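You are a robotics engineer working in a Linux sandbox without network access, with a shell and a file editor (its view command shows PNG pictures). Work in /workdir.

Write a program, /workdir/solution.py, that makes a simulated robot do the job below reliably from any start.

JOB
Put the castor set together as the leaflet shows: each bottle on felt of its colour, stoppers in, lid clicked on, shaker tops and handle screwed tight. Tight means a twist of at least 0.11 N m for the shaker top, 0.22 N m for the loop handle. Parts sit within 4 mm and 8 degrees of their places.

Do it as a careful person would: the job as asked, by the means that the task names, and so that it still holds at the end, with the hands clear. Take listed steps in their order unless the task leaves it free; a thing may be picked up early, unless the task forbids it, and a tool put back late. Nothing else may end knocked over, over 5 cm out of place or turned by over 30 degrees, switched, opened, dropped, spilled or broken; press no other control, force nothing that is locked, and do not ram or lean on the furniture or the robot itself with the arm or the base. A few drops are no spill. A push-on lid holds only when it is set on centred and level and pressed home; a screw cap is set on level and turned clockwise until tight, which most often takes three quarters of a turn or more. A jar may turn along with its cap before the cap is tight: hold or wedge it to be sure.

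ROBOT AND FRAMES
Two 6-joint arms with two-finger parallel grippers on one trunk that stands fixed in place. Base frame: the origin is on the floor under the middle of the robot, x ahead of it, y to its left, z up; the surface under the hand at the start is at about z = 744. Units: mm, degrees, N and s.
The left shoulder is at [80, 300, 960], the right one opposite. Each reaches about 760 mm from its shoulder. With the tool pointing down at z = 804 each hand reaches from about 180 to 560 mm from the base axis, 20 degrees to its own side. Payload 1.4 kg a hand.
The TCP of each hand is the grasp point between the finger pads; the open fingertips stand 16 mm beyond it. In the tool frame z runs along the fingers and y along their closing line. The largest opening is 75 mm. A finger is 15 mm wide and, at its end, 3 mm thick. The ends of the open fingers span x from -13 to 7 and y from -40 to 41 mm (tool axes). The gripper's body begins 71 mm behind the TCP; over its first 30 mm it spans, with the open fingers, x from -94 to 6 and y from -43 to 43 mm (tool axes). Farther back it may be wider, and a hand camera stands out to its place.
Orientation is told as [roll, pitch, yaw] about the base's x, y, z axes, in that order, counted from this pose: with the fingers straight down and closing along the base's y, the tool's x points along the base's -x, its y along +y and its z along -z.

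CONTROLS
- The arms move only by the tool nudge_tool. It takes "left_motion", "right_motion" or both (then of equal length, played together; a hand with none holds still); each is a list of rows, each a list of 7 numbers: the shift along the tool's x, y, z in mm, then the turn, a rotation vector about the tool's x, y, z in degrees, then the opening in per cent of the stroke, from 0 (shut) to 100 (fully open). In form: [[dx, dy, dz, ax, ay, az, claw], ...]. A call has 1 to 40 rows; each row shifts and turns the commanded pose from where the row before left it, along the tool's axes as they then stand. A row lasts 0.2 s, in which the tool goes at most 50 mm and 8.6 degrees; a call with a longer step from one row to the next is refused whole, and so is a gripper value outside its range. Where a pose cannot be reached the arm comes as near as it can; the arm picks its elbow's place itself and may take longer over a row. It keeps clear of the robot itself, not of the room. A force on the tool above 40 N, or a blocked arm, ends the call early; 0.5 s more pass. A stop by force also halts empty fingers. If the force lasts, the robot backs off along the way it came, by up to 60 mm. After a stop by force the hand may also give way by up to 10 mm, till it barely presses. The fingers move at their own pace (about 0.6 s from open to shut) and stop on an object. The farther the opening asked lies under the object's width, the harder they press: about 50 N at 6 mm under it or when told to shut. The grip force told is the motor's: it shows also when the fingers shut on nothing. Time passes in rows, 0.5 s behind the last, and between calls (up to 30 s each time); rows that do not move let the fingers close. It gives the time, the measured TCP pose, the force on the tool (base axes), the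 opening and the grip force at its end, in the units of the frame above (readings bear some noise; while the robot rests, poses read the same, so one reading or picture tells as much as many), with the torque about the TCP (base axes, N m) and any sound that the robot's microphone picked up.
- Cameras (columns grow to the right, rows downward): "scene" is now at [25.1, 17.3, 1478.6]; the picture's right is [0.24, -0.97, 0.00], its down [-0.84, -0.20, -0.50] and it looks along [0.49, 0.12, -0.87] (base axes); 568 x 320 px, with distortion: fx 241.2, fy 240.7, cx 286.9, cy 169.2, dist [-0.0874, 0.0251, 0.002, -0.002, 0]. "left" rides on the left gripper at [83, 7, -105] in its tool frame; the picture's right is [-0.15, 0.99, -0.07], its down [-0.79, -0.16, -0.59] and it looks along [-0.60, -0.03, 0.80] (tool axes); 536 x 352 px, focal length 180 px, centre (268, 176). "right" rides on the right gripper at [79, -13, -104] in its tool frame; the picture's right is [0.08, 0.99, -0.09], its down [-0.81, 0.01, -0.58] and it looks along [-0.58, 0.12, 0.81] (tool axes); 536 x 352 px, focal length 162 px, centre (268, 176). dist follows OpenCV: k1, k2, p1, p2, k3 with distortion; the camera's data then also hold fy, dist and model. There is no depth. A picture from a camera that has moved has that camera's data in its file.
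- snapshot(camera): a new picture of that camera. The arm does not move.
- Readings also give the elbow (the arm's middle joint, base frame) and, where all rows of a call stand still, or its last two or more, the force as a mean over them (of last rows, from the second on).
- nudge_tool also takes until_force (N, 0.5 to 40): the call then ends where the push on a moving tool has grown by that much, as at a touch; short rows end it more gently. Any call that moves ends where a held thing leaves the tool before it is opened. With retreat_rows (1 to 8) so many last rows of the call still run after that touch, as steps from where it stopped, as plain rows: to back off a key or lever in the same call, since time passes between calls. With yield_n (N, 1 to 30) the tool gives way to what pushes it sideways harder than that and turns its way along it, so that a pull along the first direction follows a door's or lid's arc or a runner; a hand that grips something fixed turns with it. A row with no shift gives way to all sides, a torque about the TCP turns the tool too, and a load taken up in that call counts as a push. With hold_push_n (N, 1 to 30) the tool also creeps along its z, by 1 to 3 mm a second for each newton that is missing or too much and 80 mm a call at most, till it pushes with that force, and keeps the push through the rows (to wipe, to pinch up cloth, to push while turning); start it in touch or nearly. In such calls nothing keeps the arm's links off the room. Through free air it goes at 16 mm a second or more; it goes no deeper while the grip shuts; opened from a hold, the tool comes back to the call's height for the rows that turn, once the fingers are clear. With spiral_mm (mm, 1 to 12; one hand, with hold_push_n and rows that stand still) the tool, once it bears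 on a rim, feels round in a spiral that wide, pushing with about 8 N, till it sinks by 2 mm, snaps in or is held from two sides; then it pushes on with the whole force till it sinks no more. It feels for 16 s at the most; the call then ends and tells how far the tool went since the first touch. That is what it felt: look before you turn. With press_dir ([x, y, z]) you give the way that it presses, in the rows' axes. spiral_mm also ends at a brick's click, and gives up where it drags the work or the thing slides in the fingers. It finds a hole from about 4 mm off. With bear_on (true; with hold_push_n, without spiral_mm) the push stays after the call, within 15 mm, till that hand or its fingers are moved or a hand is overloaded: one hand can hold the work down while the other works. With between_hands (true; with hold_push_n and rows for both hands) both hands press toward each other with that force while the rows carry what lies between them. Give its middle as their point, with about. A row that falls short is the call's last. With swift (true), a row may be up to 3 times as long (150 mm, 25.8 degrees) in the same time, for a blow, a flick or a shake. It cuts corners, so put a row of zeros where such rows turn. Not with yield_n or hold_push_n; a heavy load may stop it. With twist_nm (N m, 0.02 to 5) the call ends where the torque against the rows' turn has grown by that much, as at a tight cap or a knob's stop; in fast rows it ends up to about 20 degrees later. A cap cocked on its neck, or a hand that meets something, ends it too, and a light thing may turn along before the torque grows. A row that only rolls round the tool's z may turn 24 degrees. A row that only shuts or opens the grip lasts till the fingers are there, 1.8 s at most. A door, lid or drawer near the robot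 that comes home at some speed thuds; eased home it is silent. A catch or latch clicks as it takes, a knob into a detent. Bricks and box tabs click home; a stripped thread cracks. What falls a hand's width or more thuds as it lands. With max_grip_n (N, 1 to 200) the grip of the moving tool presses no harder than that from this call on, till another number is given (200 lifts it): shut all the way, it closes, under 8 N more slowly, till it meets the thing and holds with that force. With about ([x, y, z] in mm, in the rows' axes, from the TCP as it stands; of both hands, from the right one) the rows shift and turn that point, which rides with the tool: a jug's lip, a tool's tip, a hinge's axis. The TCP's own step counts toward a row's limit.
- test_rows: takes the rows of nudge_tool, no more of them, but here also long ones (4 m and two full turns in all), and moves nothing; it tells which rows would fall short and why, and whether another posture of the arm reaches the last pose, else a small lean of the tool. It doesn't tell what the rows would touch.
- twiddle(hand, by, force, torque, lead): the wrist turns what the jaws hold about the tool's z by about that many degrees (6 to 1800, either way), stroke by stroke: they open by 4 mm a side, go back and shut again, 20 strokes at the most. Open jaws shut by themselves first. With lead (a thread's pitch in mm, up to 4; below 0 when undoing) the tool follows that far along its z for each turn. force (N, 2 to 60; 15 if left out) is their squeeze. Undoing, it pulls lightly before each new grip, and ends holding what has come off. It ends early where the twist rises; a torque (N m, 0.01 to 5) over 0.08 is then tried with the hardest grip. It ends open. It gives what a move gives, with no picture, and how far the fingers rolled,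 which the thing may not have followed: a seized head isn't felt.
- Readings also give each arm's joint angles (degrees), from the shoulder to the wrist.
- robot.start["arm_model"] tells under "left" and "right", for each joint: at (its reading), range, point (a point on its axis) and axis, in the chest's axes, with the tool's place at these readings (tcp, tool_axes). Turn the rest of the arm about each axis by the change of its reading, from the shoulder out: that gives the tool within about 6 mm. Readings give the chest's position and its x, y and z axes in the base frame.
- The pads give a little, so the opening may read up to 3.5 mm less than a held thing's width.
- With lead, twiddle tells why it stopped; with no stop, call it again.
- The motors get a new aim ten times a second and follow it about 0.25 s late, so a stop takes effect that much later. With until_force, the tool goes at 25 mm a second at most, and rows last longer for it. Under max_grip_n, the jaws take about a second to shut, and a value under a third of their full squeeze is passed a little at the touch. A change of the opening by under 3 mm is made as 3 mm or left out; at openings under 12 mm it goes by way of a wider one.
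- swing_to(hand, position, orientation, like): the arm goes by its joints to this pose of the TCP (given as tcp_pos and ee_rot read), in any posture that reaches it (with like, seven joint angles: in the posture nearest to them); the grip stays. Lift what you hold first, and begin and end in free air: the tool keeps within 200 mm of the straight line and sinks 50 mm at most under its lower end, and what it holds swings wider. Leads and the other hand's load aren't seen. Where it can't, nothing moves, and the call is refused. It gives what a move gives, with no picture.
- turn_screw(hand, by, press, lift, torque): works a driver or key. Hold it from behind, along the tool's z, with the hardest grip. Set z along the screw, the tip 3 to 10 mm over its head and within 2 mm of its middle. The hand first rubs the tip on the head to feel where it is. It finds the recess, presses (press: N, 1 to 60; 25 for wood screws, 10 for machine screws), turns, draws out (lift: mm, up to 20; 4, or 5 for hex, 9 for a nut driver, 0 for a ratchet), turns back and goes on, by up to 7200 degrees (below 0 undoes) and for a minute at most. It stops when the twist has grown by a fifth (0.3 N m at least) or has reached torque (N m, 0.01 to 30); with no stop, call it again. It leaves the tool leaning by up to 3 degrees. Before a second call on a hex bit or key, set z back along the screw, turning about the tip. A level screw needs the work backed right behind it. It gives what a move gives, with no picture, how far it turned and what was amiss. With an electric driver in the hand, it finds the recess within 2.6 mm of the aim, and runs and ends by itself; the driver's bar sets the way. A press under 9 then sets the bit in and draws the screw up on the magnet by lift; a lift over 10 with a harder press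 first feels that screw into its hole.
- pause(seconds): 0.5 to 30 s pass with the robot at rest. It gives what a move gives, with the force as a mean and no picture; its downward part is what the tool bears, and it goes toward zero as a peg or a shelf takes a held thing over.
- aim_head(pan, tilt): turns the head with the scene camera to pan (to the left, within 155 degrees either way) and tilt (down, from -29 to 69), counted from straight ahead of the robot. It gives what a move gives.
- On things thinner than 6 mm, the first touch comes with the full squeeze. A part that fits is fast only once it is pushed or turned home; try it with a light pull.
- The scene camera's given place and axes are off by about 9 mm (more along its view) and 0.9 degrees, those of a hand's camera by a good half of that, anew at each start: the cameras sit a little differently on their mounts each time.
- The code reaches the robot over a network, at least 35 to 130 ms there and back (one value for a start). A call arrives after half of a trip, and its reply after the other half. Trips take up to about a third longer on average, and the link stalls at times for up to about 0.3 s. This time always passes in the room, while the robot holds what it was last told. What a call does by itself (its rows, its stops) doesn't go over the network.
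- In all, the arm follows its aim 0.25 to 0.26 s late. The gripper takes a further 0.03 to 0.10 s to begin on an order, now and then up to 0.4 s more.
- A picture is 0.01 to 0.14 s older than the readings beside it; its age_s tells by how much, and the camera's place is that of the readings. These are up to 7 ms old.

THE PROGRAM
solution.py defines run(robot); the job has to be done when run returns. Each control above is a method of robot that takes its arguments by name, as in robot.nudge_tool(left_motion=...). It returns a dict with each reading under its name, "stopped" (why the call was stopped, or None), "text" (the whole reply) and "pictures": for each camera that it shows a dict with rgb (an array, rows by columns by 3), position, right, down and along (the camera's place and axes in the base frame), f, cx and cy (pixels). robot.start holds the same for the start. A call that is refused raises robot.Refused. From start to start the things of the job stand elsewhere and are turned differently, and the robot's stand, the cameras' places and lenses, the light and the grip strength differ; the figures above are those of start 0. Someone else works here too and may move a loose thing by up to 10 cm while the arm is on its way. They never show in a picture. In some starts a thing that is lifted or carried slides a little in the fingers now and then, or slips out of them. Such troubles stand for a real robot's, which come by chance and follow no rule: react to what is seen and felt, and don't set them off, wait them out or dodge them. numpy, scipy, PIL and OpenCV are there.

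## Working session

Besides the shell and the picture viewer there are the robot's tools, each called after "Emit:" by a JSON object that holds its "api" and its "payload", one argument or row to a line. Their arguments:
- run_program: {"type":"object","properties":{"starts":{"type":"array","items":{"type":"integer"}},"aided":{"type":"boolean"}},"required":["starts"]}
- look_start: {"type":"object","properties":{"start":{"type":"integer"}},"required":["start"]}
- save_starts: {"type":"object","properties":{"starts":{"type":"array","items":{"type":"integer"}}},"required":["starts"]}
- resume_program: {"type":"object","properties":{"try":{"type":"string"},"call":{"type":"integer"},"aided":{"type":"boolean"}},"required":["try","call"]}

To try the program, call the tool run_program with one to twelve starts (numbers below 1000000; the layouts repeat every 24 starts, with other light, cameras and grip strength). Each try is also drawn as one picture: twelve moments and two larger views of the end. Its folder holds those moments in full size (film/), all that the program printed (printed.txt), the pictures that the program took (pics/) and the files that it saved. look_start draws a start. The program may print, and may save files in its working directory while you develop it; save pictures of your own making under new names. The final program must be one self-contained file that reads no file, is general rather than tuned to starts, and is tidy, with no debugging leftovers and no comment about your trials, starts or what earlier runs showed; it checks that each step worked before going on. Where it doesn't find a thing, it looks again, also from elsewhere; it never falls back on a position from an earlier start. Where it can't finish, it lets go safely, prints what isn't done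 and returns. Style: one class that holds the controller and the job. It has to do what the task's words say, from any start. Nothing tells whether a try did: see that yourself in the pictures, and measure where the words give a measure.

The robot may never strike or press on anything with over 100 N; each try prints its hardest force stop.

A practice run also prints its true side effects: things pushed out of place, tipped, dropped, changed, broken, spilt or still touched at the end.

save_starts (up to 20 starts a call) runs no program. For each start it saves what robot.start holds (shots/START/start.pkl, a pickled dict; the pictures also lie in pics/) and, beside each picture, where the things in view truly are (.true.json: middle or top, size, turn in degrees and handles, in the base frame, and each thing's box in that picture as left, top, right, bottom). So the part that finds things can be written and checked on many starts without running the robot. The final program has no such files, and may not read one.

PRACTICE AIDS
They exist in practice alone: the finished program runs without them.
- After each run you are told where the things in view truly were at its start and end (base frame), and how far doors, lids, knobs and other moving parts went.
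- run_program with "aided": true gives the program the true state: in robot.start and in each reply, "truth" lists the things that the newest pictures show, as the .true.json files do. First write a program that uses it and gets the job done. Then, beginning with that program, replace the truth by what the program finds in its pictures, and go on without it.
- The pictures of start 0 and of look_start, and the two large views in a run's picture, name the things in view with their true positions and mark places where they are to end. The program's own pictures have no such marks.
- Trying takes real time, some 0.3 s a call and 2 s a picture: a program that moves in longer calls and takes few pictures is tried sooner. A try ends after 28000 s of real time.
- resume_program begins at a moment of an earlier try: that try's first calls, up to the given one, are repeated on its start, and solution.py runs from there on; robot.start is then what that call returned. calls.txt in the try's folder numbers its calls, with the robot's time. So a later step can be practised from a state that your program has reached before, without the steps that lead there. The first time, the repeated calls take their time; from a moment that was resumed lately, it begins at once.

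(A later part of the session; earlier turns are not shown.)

```bash
cd /workdir && ls && wc -l src/*.py && cat mk.sh && cat src/a_geom.py src/b_arm.py src/c_cam.py
```

```text
__pycache__
dev
m0.png
m1.png
mk.sh
pics
runs
shots
show.py
solution.py
src
start0
tr.py
v.png
v2.png
  115 src/a_geom.py
  256 src/b_arm.py
  208 src/c_cam.py
  107 src/d_shapes.py
  161 src/e_fit.py
  125 src/f_find.py
   87 src/g_parts.py
  216 src/m_control.py
  193 src/n_survey.py
   88 src/p_plan.py
  150 src/q_hand.py
 1706 total
#!/bin/bash
cd /workdir; if [ -z "$1" ]; then cat src/[a-z]_*.py > solution.py; else cat src/[a-y]_*.py dev/harness.py dev/dev2.py dev/$1.py > solution.py; fi; python3 -m py_compile solution.py && wc -l solution.py
"""Assembles the castor set: frame, five bottles, stoppers, shaker tops, lid and handle.

The arms are first calibrated from their own hand cameras.  Every part is then located by
fitting its outline to several pictures, and every step is checked before the next begins.
Lengths are in mm and angles in degrees; part dimensions are given for a set of scale 1.
"""
import functools
import itertools
from types import SimpleNamespace as Record

import cv2
import numpy as np
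from numpy.linalg import inv as inverse
from scipy import ndimage, sparse
from scipy.linalg import block_diag
from scipy.optimize import linear_sum_assignment
from scipy.sparse.csgraph import connected_components, dijkstra
from scipy.spatial import ConvexHull, cKDTree
from scipy.spatial.transform import Rotation

HANDS = ("left", "right")
SIDE = {"left": 1.0, "right": -1.0}
OTHER = {"left": "right", "right": "left"}
UP = np.array([0.0, 0.0, 1.0])
TOOL_DOWN = np.diag([-1.0, 1.0, -1.0])


# ---------------------------------------------------------------- geometry

def vec(*values):
    return np.array(values, float)


def length(v):
    return np.linalg.norm(v, axis=-1)


def unit(v):
    return v / np.maximum(length(v), 1e-9)[..., None]


def wrap(angle, period=360.0):
    return (angle + period / 2) % period - period / 2


def heading(v):
    return np.degrees(np.arctan2(v[..., 1], v[..., 0]))


def bearing(angle):
    """Level unit vector(s) at the given heading."""
    a = np.radians(angle)
    return np.stack([np.cos(a), np.sin(a), np.zeros_like(a)], -1)


def rotation(turn):
    turn = np.radians(np.asarray(turn, float))
    angle, cross = length(turn)[..., None, None], skew(unit(turn))
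    return np.eye(3) + np.sin(angle) * cross + (1 - np.cos(angle)) * (cross @ cross)


def turn_of(matrix):
    axis = vec(matrix[2, 1] - matrix[1, 2], matrix[0, 2] - matrix[2, 0], matrix[1, 0] - matrix[0, 1])
    return unit(axis) * np.degrees(np.arctan2(length(axis), np.trace(matrix) - 1))


def turn_between(a, b):
    """The shortest turn that takes direction a to direction b."""
    axis = np.cross(a, b)
    return unit(axis) * np.degrees(np.arctan2(length(axis), a @ b))


def tool_axes(azimuth, tilt, roll=0.0):
    """Fingers down, then leaning by tilt so that they point towards the azimuth."""
    return (rotation(np.multiply.outer(azimuth, UP)) @ rotation(np.multiply.outer(tilt, [0, -1, 0]))
            @ TOOL_DOWN @ rotation([roll, 0, 0]))


def skew(v):
    m = np.zeros(v.shape[:-1] + (3, 3))
    m[..., 0, 1], m[..., 0, 2], m[..., 1, 2] = -v[..., 2], v[..., 1], -v[..., 0]
    return m - np.swapaxes(m, -1, -2)


def pose_of(position, axes=np.eye(3)):
    pose = np.zeros(np.broadcast_shapes(np.shape(position)[:-1], np.shape(axes)[:-2]) + (4, 4))
    pose[..., :3, :3], pose[..., :3, 3], pose[..., 3, 3] = axes, position, 1
    return pose


def apply(pose, points):
    """One pose applied to many points, or many poses to one point."""
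    points = np.asarray(points, float)
    return (points @ pose[:3, :3].T if pose.ndim == 2 else pose[..., :3, :3] @ points) + pose[..., :3, 3]


def shifted(pose, shift):
    return pose_of(shift) @ pose


def turned(pose, turn, about):
    r = rotation(turn)
    return pose_of(about - r @ about, r) @ pose


def blend(a, b, share):
    turn, share = turn_of(b[:3, :3] @ inverse(a[:3, :3])), np.asarray(share)[..., None]
    return pose_of(a[:3, 3] + share * (b[:3, 3] - a[:3, 3]), rotation(turn * share) @ a[:3, :3])


def orthonormal(axes):
    u, _, vt = np.linalg.svd(axes)
    return u @ vt


# ---------------------------------------------------------------- arm model

JOINTS = [0, 1, 3, 4, 5, 6]
STRAIGHT_AHEAD = vec(0, 0, 90, 0, 90, 0)
FULL_OPENING = 75.0
STIFFNESS = np.radians(vec(80, 80, 80, 10, 10, 10))     # N m per degree of lag
FRICTION = vec(0.42, 0.5, 0.6, 1.1, 1.0, 0.85)         # lag of a sliding joint ...
FRICTION_PER_NM = vec(0.1, 0.125, 0.1, 0.4, 0.5, 0.5)   # ... and how it grows with the load
HOLDING_LEAD = 0.55                                     # share of it that keeps a resting joint's play taken up
PRESSING_LEAD = vec(0.55, 1, 0.8, 0.4, 0.55, 0.55)      # shares that make the stiff joints give way first
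AIM_NOISE = vec(0.55, 0.55, 0.55, 0.1, 0.1, 0.1)        # scatter of the tool's aim from call to call
RUN_UP = vec(0.5, 0.7, 1.0, 1.0, 0.7, 0.7)              # the least step that surely makes a joint slide
PITCH_JOINTS = vec(0, 1, 1, 1, 0, 0) > 0
SWING = vec(1, 1, 0.9, 0.8, 0.7, 0.6)                   # how much a degree of each joint counts in a way's length
PARKED = vec(-35, -25, 85, 75, 90, 0)
DETOURS = [(40, 0), (90, 0), (150, 0), (40, 25), (90, 50), (150, 60), (200, 90), (120, 150)]   # up and inwards
TABLE_LEEWAY = 5.0                                      # the table's height is better known than other obstacles
# Calibration vector: joint zeros, flex per N m and backlash, then the camera's and the base's offsets.
JOINT_ERRORS, CAM_SHIFT, CAM_TURN, BASE_SHIFT, BASE_TURN = (
    slice(0, 18), slice(18, 21), slice(21, 24), slice(24, 27), slice(27, 30))
CAL_PRIOR = np.r_[np.zeros(6), 0.07, 0.05, 0.05, 0.3, 0.3, 0.3, 0.13, 0.12, 0.12, 0.11, 0.1, 0.06, np.zeros(12)]
CAL_SIGMA = np.r_[0.01, 1, 1, 3, 2, 2, 0.03, 0.03, 0.03, 0.12, 0.12, 0.12, np.full(6, 0.05),
                  3.5, 3.5, 3.5, 0.35, 0.35, 0.35, 20, 20, 20, 2, 2, 2]


def read_pose(reading, hand):
    axes = Rotation.from_euler("xyz", reading[hand + "_ee_rot"], degrees=True).as_matrix()
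    return pose_of(reading[hand + "_tcp_pos"], axes @ TOOL_DOWN)


def make_arm(start, hand):
    model, chest = start["arm_model"][hand], np.array(start["chest position"])
    angles = np.array(model["at"])[JOINTS]
    arm = Record(
        hand=hand, reference=angles, limits=np.array(model["range"], float)[JOINTS],
        axes=unit(np.array(model["axis"])[JOINTS]), points=np.array(model["point"])[JOINTS] + chest,
        tool=pose_of(np.array(model["tcp"]) + chest, orthonormal(np.array(model["tool_axes"]).T)),
        mount=inverse(read_pose(start, hand)) @ told_pose(start["pictures"][hand]), cal=CAL_PRIOR.copy(),
        motors=angles.copy(), aim=angles.copy(), way=np.ones(6),
        lags=np.r_[FRICTION, np.zeros(7)], lag_doubt=np.diag(np.r_[np.full(12, 0.2 ** 2), 0]),
        opening=start[hand + "_grip_width"], claw=FULL_OPENING, held=None, grip=None)
    arm.command = arm.tool
    arm.tool, arm.points, arm.axes = chain(arm, STRAIGHT_AHEAD)
    arm.reference = STRAIGHT_AHEAD
    arm.limits[2, 0] = 24                                 # the elbow stays bent
    return arm


def chain(arm, q):
    """Tool pose, and a point and the direction of each joint axis."""
    turns = rotation((q - arm.reference)[..., None] * arm.axes)
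    r, t, points, axes = np.broadcast_to(np.eye(3), q.shape[:-1] + (3, 3)), np.zeros(3), [], []
    for j in range(6):
        points.append(r @ arm.points[j] + t)
        axes.append(r @ arm.axes[j])
        r = r @ turns[..., j, :, :]
        t = points[j] - r @ arm.points[j]
    return pose_of(t, r) @ arm.tool, np.stack(points, -2), np.stack(axes, -2)


def jacobian(points, axes, at):
    """Shift (mm) and turn (degrees) at a point for one degree of each joint."""
    return np.vstack([np.radians(skew(axes) @ (at - points)[..., None])[..., 0].T, axes.T])


def solve_joints(arm, poses, margin=3.0):
    """Link angles for true tool poses; NaN where a motor would come within the margin of its stop."""
    motion = inverse(arm_base(arm)) @ poses @ inverse(arm.tool)
    centre = vec(*arm.points[4, :2], arm.points[5, 2])
    wrist = apply(motion, centre) - arm.points[0]
    axes = rotation(-heading(wrist)[..., None] * UP) @ motion[..., :3, :3]
    pitch = np.arctan2(-axes[..., 2, 0], axes[..., 0, 0])
    yaw, roll = np.arcsin(np.clip(axes[..., 1, 0], -1, 1)), np.arctan2(-axes[..., 1, 2], axes[..., 1, 1])
    # In the arm's upright plane, as complex numbers: outwards and down.
    shoulder, upper, fore, last = np.diff(np.vstack([arm.points[:4], centre]) @ [1, 0, -1j])
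    span = length(wrist[..., :2]) - 1j * wrist[..., 2] - shoulder - last * np.exp(1j * pitch)
    cosine = (abs(span) ** 2 - abs(upper) ** 2 - abs(fore) ** 2) / (2 * abs(upper * fore))
    elbow = np.arccos(np.clip(cosine, -1, 1)) - np.angle(fore / upper)
    lean = np.angle(span) - np.angle(upper + fore * np.exp(1j * elbow))
    q = np.stack([np.radians(heading(wrist)), lean, elbow, pitch - lean - elbow, yaw, roll], -1)
    q = STRAIGHT_AHEAD + wrap(np.degrees(q)) * np.sign(arm.axes.sum(1))
    room = np.minimum(q - arm.cal[:6] - arm.limits[:, 0], arm.limits[:, 1] - q + arm.cal[:6])
    return np.where(room.min(-1, keepdims=True) > margin, q, np.nan)


def read_motors(arm, reading):
    """Motor angles, refined by the tool position, which is told more finely."""
    q = np.array(reading[arm.hand + "_joint angles"])[JOINTS]
    now, points, axes = chain(arm, q)
    told = read_pose(reading, arm.hand)
    weights = vec(0.4, 0.4, 0.4, 1, 1, 1)
    error = np.r_[told[:3, 3] - now[:3, 3], turn_of(told[:3, :3] @ now[:3, :3].T)] * weights
    jac = jacobian(points, axes, now[:3, 3]) * weights[:, None]
    return q + np.linalg.solve(jac.T @ jac + np.eye(6), jac.T @ error)


def holding_torque(arm, q):
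    """Torque (N m) with which each motor carries the arm's weight."""
    tool, p, axes = chain(arm, q)
    links = [(1.3, (p[1] + p[2]) / 2), (1.0, (p[2] + p[3]) / 2), (0.47, 0.3 * p[3] + 0.7 * p[4]),
             (0.4, p[5]), (0.7, apply(tool, [-35, 0, -95]))]
    torque = np.zeros(6)
    for j, (mass, centre) in enumerate(links, 2):
        lever = centre - p[:j]
        torque[:j] += 9.81e-3 * mass * (axes[:j, 0] * lever[:, 1] - axes[:j, 1] * lever[:, 0])
    return torque


def joint_error_basis(arm, motors, lag):
    """Maps the joint part of the calibration vector to link angle minus motor angle."""
    torque = holding_torque(arm, motors) + STIFFNESS * lag
    return np.hstack([np.eye(6), -np.diag(torque), -np.diag(np.tanh(torque / 0.08))])


def link_angles(arm, motors, lag):
    return motors + joint_error_basis(arm, motors, lag) @ arm.cal[JOINT_ERRORS]


def camera_mount(arm):
    return pose_of(arm.mount[:3, 3] + arm.cal[CAM_SHIFT], rotation(arm.cal[CAM_TURN]) @ arm.mount[:3, :3])


def arm_base(arm):
    """Takes the arm model's frame to the frame of the table."""
    return shifted(turned(np.eye(4), arm.cal[BASE_TURN], arm.points[0]), arm.cal[BASE_SHIFT])


def joints_now(arm):
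    return link_angles(arm, arm.motors, arm.aim - arm.motors)


def tool_at(arm, q):
    return arm_base(arm) @ chain(arm, q)[0]


def tool_now(arm):
    return tool_at(arm, joints_now(arm))


def tool_jacobian(arm, q, local=(0, 0, 0)):
    tool, points, axes = chain(arm, q)
    turn = arm_base(arm)[:3, :3]
    return block_diag(turn, turn) @ jacobian(points, axes, apply(tool, local))


def friction(arm, q):
    return arm.lags[:6] + FRICTION_PER_NM * np.abs(holding_torque(arm, q))


def push_lag(arm, q, force, local=(0, 0, 0)):
    """The lag with which the motors exert a force at a point of the tool."""
    return tool_jacobian(arm, q, local)[:3].T @ np.degrees(force) / 1000 / STIFFNESS


def felt_twist(arm):
    """The clockwise torque (N m) about the upright through the pads, from the lag of joints that have just slid."""
    q = joints_now(arm)
    model = tool_jacobian(arm, q, PAD).T * np.r_[np.degrees([1e-3] * 3), 1, 1, 1] / STIFFNESS[:, None]
    lag = arm.aim - arm.motors - arm.way * friction(arm, q) - resting_lag(arm, q)
    likely = model * vec(4, 4, 15, 0.15, 0.15, 0.6) ** 2
    return -likely[:, 5] @ np.linalg.solve(likely @ model.T + np.diag(vec(0.3, 0.8, 0.5, 0.6, 0.5, 0.2) ** 2), lag)


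def weight_lag(arm, q):
    return push_lag(arm, q, UP, apply(arm.grip, UP * arm.held.shape.height / 2)) if arm.held else np.zeros(6)


def resting_lag(arm, q):
    return arm.lags[6:12] + arm.lags[12] * weight_lag(arm, q)


def expect_weight(arm, weight):
    arm.lag_doubt[12], arm.lag_doubt[:, 12] = 0, 0
    arm.lags[12], arm.lag_doubt[12, 12] = weight, (0.4 * weight) ** 2


def learn_lags(arm, slid):
    """Kalman update of friction, bias and held weight from the joints that have just slid freely."""
    q = joints_now(arm)
    spread = np.linalg.pinv(tool_jacobian(arm, q)) * AIM_NOISE
    noise = (spread @ spread.T + 0.06 ** 2 * np.eye(6))[slid][:, slid]
    model = np.c_[np.diag(arm.way), np.eye(6), weight_lag(arm, q)][slid]
    surprise = (arm.aim - arm.motors - arm.way * friction(arm, q) - resting_lag(arm, q))[slid]
    weight = inverse(model @ arm.lag_doubt @ model.T + noise)
    if surprise @ weight @ surprise < 80:
        gain = arm.lag_doubt @ model.T @ weight
        arm.lags += gain @ surprise
        arm.lag_doubt -= gain @ model @ arm.lag_doubt
    arm.lag_doubt[6:12, 6:12] += 0.02 ** 2 * np.eye(6)


def aim_for(arm, q, lead):
    """The motors' aim that holds the links at q while leading them by so many degrees."""
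    lag = lead + resting_lag(arm, q)
    return 2 * q - link_angles(arm, q, lag) + lag


def eased(rows):
    """Shares of a way that start and end gently."""
    t = np.linspace(0, 1, int(rows) + 3)[1:]
    return t - 0.12 * np.sin(2 * np.pi * t)


def run_up(jac):
    """A small step of all joints that lowers the tool a little and hardly moves it sideways."""
    steps = box(*[(1, -1)] * 6) * RUN_UP
    steps = steps[steps[:, 0] > 0]
    shifts = [(steps * group) @ jac[:3].T for group in (PITCH_JOINTS, ~PITCH_JOINTS)]
    return steps[sum(length(shift[:, :2]) + 3 * np.maximum(shift[:, 2], 0) for shift in shifts).argmin()]


def finger_thickness(z):
    return np.interp(z, [-57, 16], [24, 3])


def finger_back(z):
    return np.interp(z, [-56, -49, -32, 16], [-93, -68, -42, -8])


def hand_pieces(opening):
    """Convex pieces of the fingers and the gripper's body, in the tool's frame."""
    fingers = [np.array([(x, side * (opening / 2 + y), z) for z in levels
                         for x in (7, finger_back(z)) for y in (0, finger_thickness(z))])
               for side in (1, -1) for levels in ((16, -32), (-32, -57, -72))]
    return fingers + [np.array(list(itertools.product((7, -94), (-50, 50), (-68, -130))), float)]


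def gripper_balls(opening):
    """Balls (x, y, z, radius) in the tool's frame that cover the gripper."""
    balls = [(x, y, -86, 24) for x in (-75, -45, -12) for y in (-34, 0, 34)] + [(-44, 0, -115, 34), (-44, 0, -165, 45)]
    for z in (14.5, 9, 3, -4, -13, -24, -37, -52, -63):
        r = finger_thickness(z) / 2
        for x in np.linspace(7 - r, finger_back(z) + r, int((7 - finger_back(z)) / (r + 4)) + 1):
            balls += [(x, side * (opening / 2 + r), z, r) for side in (1, -1)]
    return np.array(balls)


def arm_balls(arm, path, opening, cargo=()):
    """Centres (for each set of link angles) and radii of the balls that cover forearm, hand, camera and cargo."""
    tool, points, _ = chain(arm, path)
    camera = apply(camera_mount(arm), [0, 0, -12])
    bracket = np.c_[np.linspace([0, 0, -122], camera, 5), [10, 10, 10, 10, 24]]
    balls = np.vstack([gripper_balls(opening), bracket, *cargo])
    centres = balls[:, :3] @ np.swapaxes(tool[:, :3, :3], 1, 2) + tool[:, None, :3, 3]
    links = np.array([[0, 0, 1], [0, 1, 0], [0.3, 0.7, 0], [0.6, 0.4, 0], [1, 0, 0]]) @ points[:, 2:5]
    return apply(arm_base(arm), np.concatenate([centres, links], 1)), np.r_[balls[:, 3], np.full(5, 52)]


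def cargo_of(arm):
    if arm.held is None:
        return ()
    shape = arm.held.shape
    points = apply(arm.grip, thinned(shape.skin, max(shape.height, 2 * shape.radius) / 9))
    return np.c_[points, np.full(len(points), 2)]


# ---------------------------------------------------------------- cameras and calibration

def told_pose(picture):
    return pose_of(picture["position"], orthonormal(np.c_[picture["right"], picture["down"], picture["along"]]))


def make_view(picture, arm=None):
    """An undistorted picture together with all that fixes its camera's pose."""
    rgb, f = np.ascontiguousarray(picture["rgb"], np.uint8), picture["f"]
    if arm is None:
        lens = np.array([[f, 0, picture["cx"]], [0, picture.get("fy", f), picture["cy"]], [0, 0, 1]])
        ideal = np.array([[f, 0, picture["cx"]], [0, f, picture["cy"]], [0, 0, 1]])
        rgb = cv2.undistort(rgb, lens, np.array(picture.get("dist", np.zeros(5)), float), None, ideal)
    view = Record(rgb=rgb, f=f, centre=vec(picture["cx"], picture["cy"]), told=told_pose(picture),
                  arm=arm, slack=np.zeros(6), edges={})
    if arm is not None:
        view.motors, view.opening = arm.motors.copy(), arm.opening
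        view.basis = joint_error_basis(arm, arm.motors, arm.aim - arm.motors)
    place_view(view)
    hand = hulls_of(view, hand_pieces(arm.opening), view.tool) if arm else []
    view.clear = (~paint(view, hand, 3)).astype(np.float32)
    return view


def place_view(view):
    """Sets the view's pose; returns its derivatives by the arm's calibration and by its own slack."""
    arm = view.arm
    if arm is None:
        view.pose = shifted(turned(view.told, view.slack[3:], view.told[:3, 3]), view.slack[:3])
        return None, np.eye(6)
    tool, points, axes = chain(arm, view.motors + view.basis @ arm.cal[JOINT_ERRORS] + view.slack)
    base = arm_base(arm)
    view.tool = base @ tool
    view.pose = view.tool @ camera_mount(arm)
    points = apply(base, points)
    jac = jacobian(points, axes @ base[:3, :3].T, view.pose[:3, 3])
    return np.hstack([jac @ view.basis, block_diag(view.tool[:3, :3], view.tool[:3, :3]), np.eye(6, 3),
                      jacobian(points[[0, 0, 0]], np.eye(3), view.pose[:3, 3])]), jac


def project(view, points):
    local = (points - view.pose[:3, 3]) @ view.pose[:3, :3]
    depth = local[..., 2:]
    return np.where(depth > 5, local[..., :2] / np.maximum(depth, 5) * view.f + view.centre, -1e4)


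def rays(view, pixels):
    xy = (np.asarray(pixels, float) - view.centre) / view.f
    return unit(np.concatenate([xy, np.ones_like(xy[..., :1])], -1) @ view.pose[:3, :3].T)


def at_height(view, pixels, z):
    d = rays(view, pixels)
    return view.pose[:3, 3] + d * (z - view.pose[2, 3]) / np.minimum(d[..., 2:], -1e-3)


def sight(tool, spots):
    """Roughly how well a hand's camera shows spots; its fingers hide one side of the picture."""
    x, y, z = (apply(inverse(tool), spots) - [80, 0, -105]).T
    distance = np.sqrt(x * x + y * y + z * z)
    return ((x < 0.1 * z) & (x > -0.8 * z) & (abs(y) < 0.7 * distance)) * np.minimum(280 / distance, 1) ** 2


def find_features(view):
    grey = cv2.cvtColor(view.rgb, cv2.COLOR_RGB2GRAY)
    sift = cv2.SIFT_create(1500, 3, 0.01, enable_precise_upscale=True)
    keys, codes = sift.detectAndCompute(grey, cv2.erode(view.clear.astype(np.uint8), np.ones((7, 7))))
    keep = [i for i, key in enumerate(keys) if key.size < 10]
    if not keep:
        return np.zeros((0, 2)), np.zeros((0, 128), np.float32)
    return np.array([keys[i].pt for i in keep]), np.sqrt(codes[keep] / codes[keep].sum(1, keepdims=True))


def match_features(view_a, view_b, features_a, features_b, calibrated):
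    """Index pairs of features that show the same point."""
    (pixels_a, codes_a), (pixels_b, codes_b) = features_a, features_b
    none = np.zeros((0, 2), int)
    if min(len(codes_a), len(codes_b)) < 20:
        return none
    rays_a, rays_b = rays(view_a, pixels_a).astype(np.float32), rays(view_b, pixels_b).astype(np.float32)
    base = unit(view_b.pose[:3, 3] - view_a.pose[:3, 3]).astype(np.float32)
    alike = codes_a @ codes_b.T
    a, b = np.arange(len(alike)), alike.argmax(1)
    best = alike[a, b]
    keep = alike.max(0)[b] == best
    alike[a, b] = 0
    keep &= 1 - best < (0.8 if calibrated else 0.62) * (1 - alike.max(1))
    off_plane = np.abs((np.cross(base, rays_a) * rays_b[b]).sum(1))
    keep &= off_plane < (0.006 if calibrated else 0.2)
    keep &= (rays_a - rays_b[b]) @ base > (0 if calibrated else -0.1)
    a, b = a[keep], b[keep]
    if len(a) >= 12 and not calibrated:
        _, good = cv2.findEssentialMat((pixels_a[a] - view_a.centre) / view_a.f,
                                       (pixels_b[b] - view_b.centre) / view_b.f,
                                       np.eye(3), cv2.USAC_FAST, 0.99, 0.006)
        if good is None:
            return none
        a, b = a[good.ravel() > 0], b[good.ravel() > 0]
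    return np.c_[a, b] if len(a) >= (6 if calibrated else 12) else none


def link_tracks(views, features, calibrated):
    """Sightings of common points, as arrays of view number, point number and image coordinates."""
    first = np.cumsum([0] + [len(pixels) for pixels, _ in features])
    pairs = np.vstack([match_features(views[i], views[j], features[i], features[j], calibrated) + first[[i, j]]
                       for i, j in itertools.combinations(range(len(views)), 2)])
    graph = sparse.coo_matrix((np.ones(len(pairs)), pairs.T), shape=(first[-1], first[-1]))
    track = connected_components(graph, directed=False)[1]
    seen_by = np.repeat(np.arange(len(views)), np.diff(first))
    xy = np.vstack([(pixels - view.centre) / view.f for view, (pixels, _) in zip(views, features)])
    count = np.bincount(track)[track]
    distinct = np.bincount(np.unique(np.c_[track, seen_by], axis=0)[:, 0])[track]
    keep = (count >= 2) & (distinct >= 0.9 * count)
    return seen_by[keep], np.unique(track[keep], return_inverse=True)[1], xy[keep]


def sum_by(index, values, size):
    total = np.zeros((size,) + values.shape[1:])
    np.add.at(total, index, values)
    return total


def adjust_bundle(arms, views, tracks, tolerances):
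    """Fits the arms' calibration to the tracks.  Returns the points that several views agree on."""
    seen_by, point, xy = tracks
    first = np.unique(point, return_index=True)[1]
    n, m, size = len(views), len(first), len(CAL_PRIOR)
    anchors = np.array([view.pose for view in views])[seen_by[first]]
    anchor = anchors[point]
    places = np.c_[xy[first], np.full(m, 2.0)]            # direction and inverse depth (1/m) from the anchor
    focal = np.array([view.f for view in views])[seen_by]
    slack_sigma = [np.full(6, 0.04) if view.arm else vec(7, 7, 7, 0.7, 0.7, 0.7) for view in views]
    prior_weight = np.concatenate([CAL_SIGMA] * len(arms) + slack_sigma) ** -2.0
    for round_, tolerance in enumerate([20.0] * 4 + list(tolerances)):
        by_unknowns = np.zeros((6 * n, len(prior_weight)))
        for i, view in enumerate(views):
            by_cal, by_slack = place_view(view)
            rows = by_unknowns[6 * i:6 * i + 6]
            rows[:, len(arms) * size + 6 * i:][:, :6] = by_slack
            if view.arm:
                rows[:, HANDS.index(view.arm.hand) * size:][:, :size] = by_cal
        pose = np.array([view.pose for view in views])[seen_by]
        back = np.swapaxes(pose[:, :3, :3], 1, 2)
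        spread = np.concatenate([anchor[:, :3, :2], (anchor[:, :3, 3:] - pose[:, :3, 3:]) / 1000], 2)
        ray = np.einsum("nij,nj->ni", spread, places[point]) + anchor[:, :3, 2]
        local = np.einsum("nij,nj->ni", back, ray)
        depth = np.maximum(local[:, 2], 0.1)
        image = local[:, :2] / depth[:, None]
        residual = (image - xy) * focal[:, None]
        miss = length(residual)
        weight = (local[:, 2] > 0.1) / np.hypot(tolerance, miss)
        lens = np.concatenate([np.broadcast_to(np.eye(2), (len(xy), 2, 2)), -image[..., None]], 2)
        by_ray = lens @ back * (focal / depth * weight)[:, None, None]
        by_place = by_ray @ spread
        by_pose = np.concatenate([-by_ray * places[point, 2, None, None] / 1000, np.radians(by_ray @ skew(ray))], 2)
        residual = residual * weight[:, None]
        place_cov = inverse(sum_by(point, np.swapaxes(by_place, 1, 2) @ by_place, m) + 0.3 * np.eye(3))
        place_grad = sum_by(point, np.einsum("nij,ni->nj", by_place, residual), m)
        if round_ >= 4:                                   # the first rounds only triangulate
            mixed = sum_by(seen_by * m + point, np.swapaxes(by_pose, 1, 2) @ by_place, n * m).reshape(n, m, 6, 3)
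            gain = (mixed @ place_cov).transpose(0, 2, 1, 3).reshape(6 * n, -1)
            mixed = mixed.transpose(0, 2, 1, 3).reshape(6 * n, -1)
            normal = block_diag(*sum_by(seen_by, np.swapaxes(by_pose, 1, 2) @ by_pose, n)) - gain @ mixed.T
            grad = sum_by(seen_by, np.einsum("nij,ni->nj", by_pose, residual), n).ravel() - gain @ place_grad.ravel()
            for i, view in enumerate(views):              # the fingertips lie near where they are read
                if view.arm:
                    tip, block = view.tool[:3, 3], slice(6 * i, 6 * i + 6)
                    by_camera = np.hstack([np.eye(3), -np.radians(skew(tip - view.pose[:3, 3]))]) / 8
                    normal[block, block] += by_camera.T @ by_camera
                    grad[block] += by_camera.T @ (tip - chain(view.arm, view.motors)[0][:3, 3]) / 8
            off_prior = np.concatenate([arm.cal - CAL_PRIOR for arm in arms] + [view.slack for view in views])
            step = -np.linalg.solve(by_unknowns.T @ normal @ by_unknowns + np.diag(prior_weight),
                                    by_unknowns.T @ grad + prior_weight * off_prior)
            for i, arm in enumerate(arms):
                arm.cal += step[i * size:(i + 1) * size]
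            for view, change in zip(views, step[len(arms) * size:].reshape(n, 6)):
                view.slack += change
            place_grad += (mixed.T @ (by_unknowns @ step)).reshape(m, 3)
        places -= np.einsum("nij,nj->ni", place_cov, place_grad)
        places[:, 2] = np.clip(places[:, 2], 0.01, 12)
    for view in views:
        place_view(view)
    world = anchors[:, :3, 3] + np.einsum("nij,nj->ni", anchors[:, :3, :3],
                                          np.c_[places[:, :2], np.ones(m)]) * 1000 / places[:, 2:]
    sure = np.bincount(point[miss < 0.8], minlength=m) >= 3
    return world[sure]


def calibrate(arms, views, first_time):
    """Calibrates the arms from the views; returns the points that several of them show."""
    features = [find_features(view) for view in views]
    if first_time:
        adjust_bundle(arms, views, link_tracks(views, features, False), np.geomspace(8, 0.5, 16))
    return adjust_bundle(arms, views, link_tracks(views, features, True), np.geomspace(1.0, 0.3, 14))


def fit_plane(points, tolerance):
    """The upward normal of the plane that holds most of the points, and those points."""
    if len(points) < 8:
        raise RuntimeError("the table and the leaflet were not seen")
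    a, b, c = points[np.random.default_rng(0).integers(len(points), size=(3, 3000))]
    normals = unit(np.cross(b - a, c - a))
    near = np.abs(normals @ points.T - (normals * a).sum(1)[:, None]) < tolerance * length(normals)[:, None]
    points = points[near[near.sum(1).argmax()]]
    normal = np.linalg.svd(points - points.mean(0), full_matrices=False)[2][2]
    return normal * np.sign(normal[2]), points
```

```bash
cd /workdir && cat src/g_parts.py src/m_control.py
```

```text
# ---------------------------------------------------------------- how the parts are handled

PAD = vec(-2, 0, 9)                                       # middle of the finger pads' ends, in the tool's frame
HOVER = pose_of([0, 0, -45])                              # where the hand comes from and goes to
LIFT = 25.0
PROBES = np.vstack([np.zeros(3), circle(1.5, 0, count=4), circle(2.8, 0, count=8)])
THREADS = ("top", "handle")
ROUND = 24                                                # a round part is tried in so many turns
PARTS = {"stand": "stand", "frame": "frame", "holder": "holder", "yellow bottle": "bottle", "red bottle": "bottle",
         "blue jar": "jar", "white shaker": "shaker", "green shaker": "shaker", "handle": "handle", "lid": "lid",
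         "top 1": "top", "top 2": "top", "stopper 1": "stopper", "stopper 2": "stopper"}
# What goes on what, in the leaflet's order.
STEPS = {"frame": "stand", "yellow bottle": "frame", "red bottle": "frame", "blue jar": "frame",
         "white shaker": "frame", "green shaker": "frame", "stopper 1": "yellow bottle", "stopper 2": "red bottle",
         "top 1": "white shaker", "top 2": "green shaker", "lid": "blue jar", "handle": "frame"}
# Kinds that look alike are searched for together; the larger come first.
LOOKALIKES = [("frame",), ("holder",), ("bottle", "shaker", "jar"), ("handle",), ("lid", "top", "stopper")]
# symmetry: like turns about its axis; least_score: edge agreement that counts as seen; weight in N;
# tips: the fingertips' height over its foot; width: its width there; seat: its foot's height over the foot of
# what it goes on; depth: how far it goes in to get there; press: the force (N) that sets it on.
WAYS = {kind: Record(**dict(zip("symmetry least_score weight tips width seat depth press".split(), values)))
        for kind, values in {
            "stand": (1, 0.25, 11.0, 50, 8, 0, 0, 0),
            "holder": (1, 0.3, 0, 0, 0, 0, 0, 0),
            "frame": (5, 0.22, 3.5, 14, 24, 45.5, 38, 4),
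            "bottle": (ROUND, 0.15, 1.1, 87, 20, -29.5, 38, 4),
            "shaker": (ROUND, 0.18, 1.1, 73, 24, -29.5, 38, 4),
            "jar": (ROUND, 0.18, 1.1, 66, 30, -29.5, 38, 4),
            "stopper": (ROUND, 0.16, 0.3, 23, 22, 89, 15, 23),
            "top": (ROUND, 0.3, 0.3, 3.5, 31, 85.3, 4.7, 8),
            "lid": (ROUND, 0.3, 0.3, 3.5, 38, 71.5, 10.5, 22),
            "handle": (2, 0.28, 1.0, 53, 22, 32.5, 5, 6)}.items()}


def rigid(pose):
    return pose_of(pose[:3, 3], orthonormal(pose[:3, :3]))


def plumb(pose):
    return pose_of(pose[:3, 3], rotation(turn_between(unit(pose[:3, 2]), UP)) @ pose[:3, :3])


def upright(pose):
    return unit(pose[:3, 2])[2] > 0.8


def middle_of(kind, pose):
    return apply(pose, UP * SHAPES[kind].height / 2)


def spins(angles):
    return pose_of(np.zeros(3), rotation(np.multiply.outer(angles, UP)))


def lying_pose(kind):
    """How a part of scale 1 lies on its side at the origin."""
    shape = SHAPES[kind]
    height, radius, tilt = (LOOP, 9.3, 91.7) if kind == "handle" else (shape.height / 2, shape.radius, 90)
    return pose_of(UP * radius, rotation([tilt, 0, 0])) @ pose_of(-UP * height)


def grips_about(tips, tilts, azimuths):
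    """Tool poses about an upright axis, by tilt and azimuth, whose fingertips reach down to a height."""
    tilt, azimuth = box(tilts, azimuths).T
    axes = tool_axes(azimuth, tilt)
    return pose_of((tips + np.abs(axes[:, 2]) @ [8, 0, 7])[:, None] * UP - axes @ PAD, axes)


@functools.lru_cache(None)
def grip_sites(kind, scale):
    """The places by which a part can be carried: its width there, and the tool poses in the part's frame."""
    way, tilts = WAYS[kind], np.arange(-60.0, 131, 10)
    azimuths = np.linspace(0, 360 / way.symmetry, round(ROUND / way.symmetry), endpoint=False)
    sites = [(way.width * scale, grips_about(way.tips * scale, tilts, azimuths))]
    if kind == "handle":                                  # by its bulb, or by its loop as if that were a flat ring
        ring = pose_of(UP * LOOP * scale, rotation([-90, 0, 0]))
        sites = [(sites[0][0], sites[0][1] @ pose_of([0, 0, -3])),
                 (LOOP_WIDTH * scale, ring @ grips_about(-4.5, tilts[4:-6], np.arange(0.0, 360, 15)))]
    skin, free = cKDTree(SHAPES[kind].skin * scale), []
    for width, poses in sites:
        balls = gripper_balls(width + 12)
        gaps = [[(skin.query(apply(pose, balls[:, :3] + back * HOVER[:3, 3]))[0] - balls[:, 3]).min()
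                 for back in (0, 0.3, 0.6)] for pose in poses]
        free.append((width, poses[np.min(gaps, 1) > 2.5]))
    return free


class CastorJob:
    """Controls both arms and does the job.  A step that cannot go on raises RuntimeError."""

    def __init__(self, robot):
        self.robot = robot
        self.arms = {hand: make_arm(robot.start, hand) for hand in HANDS}
        self.reading = robot.start
        self.sounds = ""
        self.random = np.random.default_rng(1)
        self.table, self.scale = 744.0, 1.0
        self.things = {name: Record(name=name, kind=kind, shape=SHAPES[kind], pose=None, done=False, last_seen=vec(450, 0, 0))
                       for name, kind in PARTS.items()}
        self.views = []
        self.back = vec(-1, 0, 0, -500)
        self.scenery = skin_of([box((100, 145), (-450, 450), (860, 905))] + [
            lathe([(55, -20), (55, 90)], arm.points[0])[0] for arm in self.arms.values()], 12)

    # ------------------------------------------------------------ moving the arms

    def note(self, reading):
        self.reading = reading
        self.sounds += reading["text"]
        for arm in self.arms.values():
            arm.motors, arm.opening = read_motors(arm, reading), reading[arm.hand + "_grip_width"]

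    def drive(self, arm, aims, still=0, **options):
        """Gives the motors one aim per row.  Returns False if the robot cut the motion short."""
        rows = []
        for arm.aim in aims:
            start, end = arm.command, chain(arm, arm.aim)[0]
            whole = inverse(start) @ end
            count = int(max(length(whole[:3, 3]) / 49, length(turn_of(whole[:3, :3])) / 8.5)) + 1
            for pose in blend(start, end, np.arange(1, count + 1) / count):
                step, arm.command = inverse(arm.command) @ pose, pose
                rows.append([*step[:3, 3], *turn_of(step[:3, :3])])
        rows = [[*map(float, row), float(100 * arm.claw / FULL_OPENING)] for row in rows + [[0] * 6] * still]
        for first in range(0, len(rows), 40):
            self.note(self.robot.nudge_tool(**{arm.hand + "_motion": rows[first:first + 40]}, **options))
            if self.reading["stopped"] or any(word in self.reading["text"] for word in ("out of reach", "would meet")):
                self.take_command()
                return False
        return True

    def take_command(self):
        """Makes the commanded poses known again after the robot has changed them."""
        for hand, arm in self.arms.items():
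            arm.aim, arm.command = arm.motors.copy(), read_pose(self.reading, hand)
            self.note(self.robot.swing_to(hand=hand, position=self.reading[hand + "_tcp_pos"],
                                          orientation=self.reading[hand + "_ee_rot"]))

    def follow(self, arm, path, still=2, force=0.0, free=True):
        """Moves through link angles, one set per row, with each motor leading by its friction."""
        aims, reached, run = [], joints_now(arm), np.zeros(6)
        for q in path:
            moves = np.abs(q - reached) > np.where(arm.way * (q - reached) > 0, 0.03, 0.15)
            way = np.where(moves, np.sign(q - reached), arm.way)
            run = run * (way == arm.way) + moves * np.abs(q - reached)
            arm.way, reached = way, np.where(moves, q, reached)
            lead = way * friction(arm, q) * np.where(run > 0, 1, HOLDING_LEAD)
            aims.append(aim_for(arm, q, lead + (push_lag(arm, q, -UP * force, PAD) if force else 0)))
        doubt = min(np.abs(path[-1] - joints_now(arm)).max() / 20, 1)
        arm.lag_doubt += doubt * np.diag(np.r_[np.full(6, 0.04), 0.04, 0.1, 0.1, 0.1, 0.05, 0.05, 0] ** 2)
        done = self.drive(arm, aims, still)
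        if done and free and still:
            learn_lags(arm, run > RUN_UP)
        return done

    def glide(self, arm, goal, speed=8.0, **options):
        """Moves the tool along a straight line, at about that many mm per row."""
        now = tool_now(arm)
        far = max(length(goal[:3, 3] - now[:3, 3]), 3 * length(turn_of(goal[:3, :3] @ now[:3, :3].T)))
        path = solve_joints(arm, blend(now, goal, eased(far / speed)), -3)
        if np.isnan(path).any():
            raise RuntimeError("a pose is out of reach")
        return self.follow(arm, path, **options)

    def settle(self, arm, goal, local=PAD, within=1.0, tries=7, fresh=False):
        """Brings a point of the tool to within so many mm sideways of where the goal has it.

        A sticking joint makes no small steps, so the joints that are off back away and come again.
        """
        q = solve_joints(arm, goal, -3)
        if np.isnan(q[0]):
            raise RuntimeError("a pose is out of reach")
        jac = tool_jacobian(arm, q, local)
        step, allowed = run_up(jac), vec(within, within, within + 0.7, 1.2, 1.2, 1.2)
        for attempt in range(tries):
            now = joints_now(arm)
            off = sum(group * (length(jac @ ((q - now) * group) / allowed) > 1 or fresh and not attempt)
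                      for group in (PITCH_JOINTS, ~PITCH_JOINTS)) > 0
            if not off.any():
                break
            arm.way = np.where(off, np.sign(step), arm.way)
            lead = arm.way * friction(arm, q)
            aims = [aim_for(arm, np.where(off, q - step * back, now), lead * np.where(off, side, HOLDING_LEAD))
                    for back, side in ((1, -1), (1, -1), (1, 1), (0, 1))]
            if self.drive(arm, aims, 2):
                learn_lags(arm, off)
        return jac @ (q - joints_now(arm))

    def bear(self, arm, force=0.0, still=1):
        """Presses down with a force without moving; with none, the arm rests on its friction."""
        q = joints_now(arm)
        aim = aim_for(arm, q, push_lag(arm, q, -UP * force, PAD) + self.holding_lead(arm) * ~PITCH_JOINTS)
        self.drive(arm, np.linspace(arm.aim, aim, 2 + int(force / 8))[1:], still)

    def holding_lead(self, arm):
        return HOLDING_LEAD * arm.way * friction(arm, arm.motors)

    def dip(self, arm, depth, push=1.0):
        """Lowers the tool by the shoulder alone, which keeps it on its line.  Returns False at a touch."""
        level = tool_now(arm)[2, 3] - depth
        for extra in (0.1, 0.5 * push, push):
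            q, lead = joints_now(arm), self.holding_lead(arm)
            q[1] -= (tool_now(arm)[2, 3] - level) / tool_jacobian(arm, q)[2, 1]
            arm.way[1], lead[1] = 1, friction(arm, q)[1] + extra
            self.drive(arm, [aim_for(arm, q, lead)], 1)
            if tool_now(arm)[2, 3] < level + 1:
                return True
        return False

    def press(self, arm, tool, force):
        """Pushes down along the upright through a tool pose, harder while nothing gives; returns the height left."""
        push, left = 2.0, tool_now(arm)[2, 3] - tool[2, 3]
        self.sounds = ""
        while push < force + 3 and left > -7 and "heard: snap" not in self.sounds:
            q, lower = solve_joints(arm, shifted(tool, np.outer([left, left - 1], UP)), -3)
            if np.isnan(q + lower).any() or length(apply(tool_now(arm), PAD)[:2] - apply(tool, PAD)[:2]) > 8:
                break
            arm.way = np.where(PITCH_JOINTS, np.sign(lower - q), arm.way)
            lead = arm.way * friction(arm, q) * PRESSING_LEAD + push_lag(arm, q, -UP * min(push, force), PAD)
            if not self.drive(arm, [aim_for(arm, q, lead)]):
                break
            before, left = left, tool_now(arm)[2, 3] - tool[2, 3]
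            push += 3 * (before - left < 0.8)
        return left

    def set_claw(self, arm, opening, **options):
        arm.claw = float(np.clip(opening, 0, FULL_OPENING))
        self.drive(arm, [], 2, **options)

    # ------------------------------------------------------------ keeping clear

    def obstacles(self, arm, *without):
        """All that an arm could touch; the other arm gives way to it unless that holds something."""
        other = self.arms[OTHER[arm.hand]]
        centres, radii = arm_balls(other, (joints_now(other) if other.held else PARKED)[None], other.opening)
        shell = unit(box(*[(-1, -0.3, 0.3, 1)] * 3))
        clouds = [skin_now(thing) for thing in self.known(arm.held, *without)]
        return cKDTree(np.vstack(clouds + [self.scenery, *(centres[0, :, None] + radii[:, None, None] * shell)[radii > 9]]))

    def clearance(self, arm, path, obstacles, opening, cargo=()):
        """Room around the arm at each set of link angles; -1000 where these are out of reach."""
        room = np.full(path.shape[:-1], -1000.0)
        valid = ~np.isnan(path[..., 0])
        if valid.any():
            centres, radii = arm_balls(arm, path[valid], opening, cargo)
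            gaps = np.minimum(obstacles.query(centres, 1, 0.05, distance_upper_bound=70)[0],
                              centres[..., 2] - self.table + TABLE_LEEWAY)
            room[valid] = (gaps - radii).min(1)
        return room

    def find_route(self, arm, goal):
        """Corner points, as link angles, of the shortest free way to the goal, if there is one."""
        ends = np.array([joints_now(arm), goal])
        obstacles, cargo = self.obstacles(arm), cargo_of(arm)
        nodes = list(ends)
        for q, pose in zip(ends, tool_at(arm, ends)):
            inwards = -bearing(q[0] * arm.axes[0, 2])
            nodes += list(solve_joints(arm, shifted(pose, [UP * up + inwards * back for up, back in DETOURS])))
            nodes.append(np.r_[q[0], PARKED[1:]])
        nodes = np.array([q for q in nodes if not np.isnan(q[0])])
        tips = tool_at(arm, ends)[:, :3, 3]
        room = self.clearance(arm, ends, obstacles, arm.claw, cargo)
        cost = length((nodes[:, None] - nodes) * SWING) + 3
        floor = max([skin_now(thing)[:, 2].max() for thing in self.known(arm.held) if not thing.done], default=0) + 10
        checked = set()
        while True:
            before, route = dijkstra(cost, indices=0, return_predecessors=True)[1], [1]
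            if before[1] < 0:
                return None
            while route[0]:
                route.insert(0, before[route[0]])
            if checked >= set(zip(route, route[1:])):
                return nodes[route]
            leg = min(set(zip(route, route[1:])) - checked)
            checked.add(leg)
            path = np.linspace(*nodes[list(leg)], int(cost[leg] / 1.7) + 2)
            way = tool_at(arm, path)[:, :3, 3]
            needed = (np.minimum(room, 14) - 2 + 0.3 * np.maximum(length(way[:, None] - tips) - 25, 0)).min(1)
            centres, radii = arm_balls(arm, path[1:], arm.claw, cargo)
            # Loose things may have been moved, so ways that pass over all of them are preferred.
            cost[leg] += 0.4 * length(np.diff(way[:, :2], axis=0))[(centres[..., 2] - radii).min(1) < floor].sum()
            if (self.clearance(arm, path, obstacles, arm.claw, cargo) < np.minimum(needed, 28)).any():
                cost[leg] = cost[leg[::-1]] = np.inf

    def travel(self, arm, goal, still=3, needed=True):
        """Takes the arm to link angles or a tool pose, around whatever is in the way."""
        other = self.arms[OTHER[arm.hand]]
        if goal is not PARKED and not other.held:
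            self.park(other)
        goal = goal if goal.ndim == 1 else solve_joints(arm, goal, 0)
        corners = None if np.isnan(goal[0]) else self.find_route(arm, goal)
        if corners is None:
            if needed:
                raise RuntimeError("there is no free way for the %s arm" % arm.hand)
            return False
        path = [a + (b - a) * eased(length((b - a) * SWING) / 5)[:, None] for a, b in zip(corners, corners[1:])]
        if not self.follow(arm, np.vstack(path), still):
            raise RuntimeError("the %s arm was stopped on its way" % arm.hand)
        return True

    def park(self, arm):
        if np.abs(joints_now(arm) - PARKED).max() > 6:
            self.travel(arm, PARKED, 0)
```

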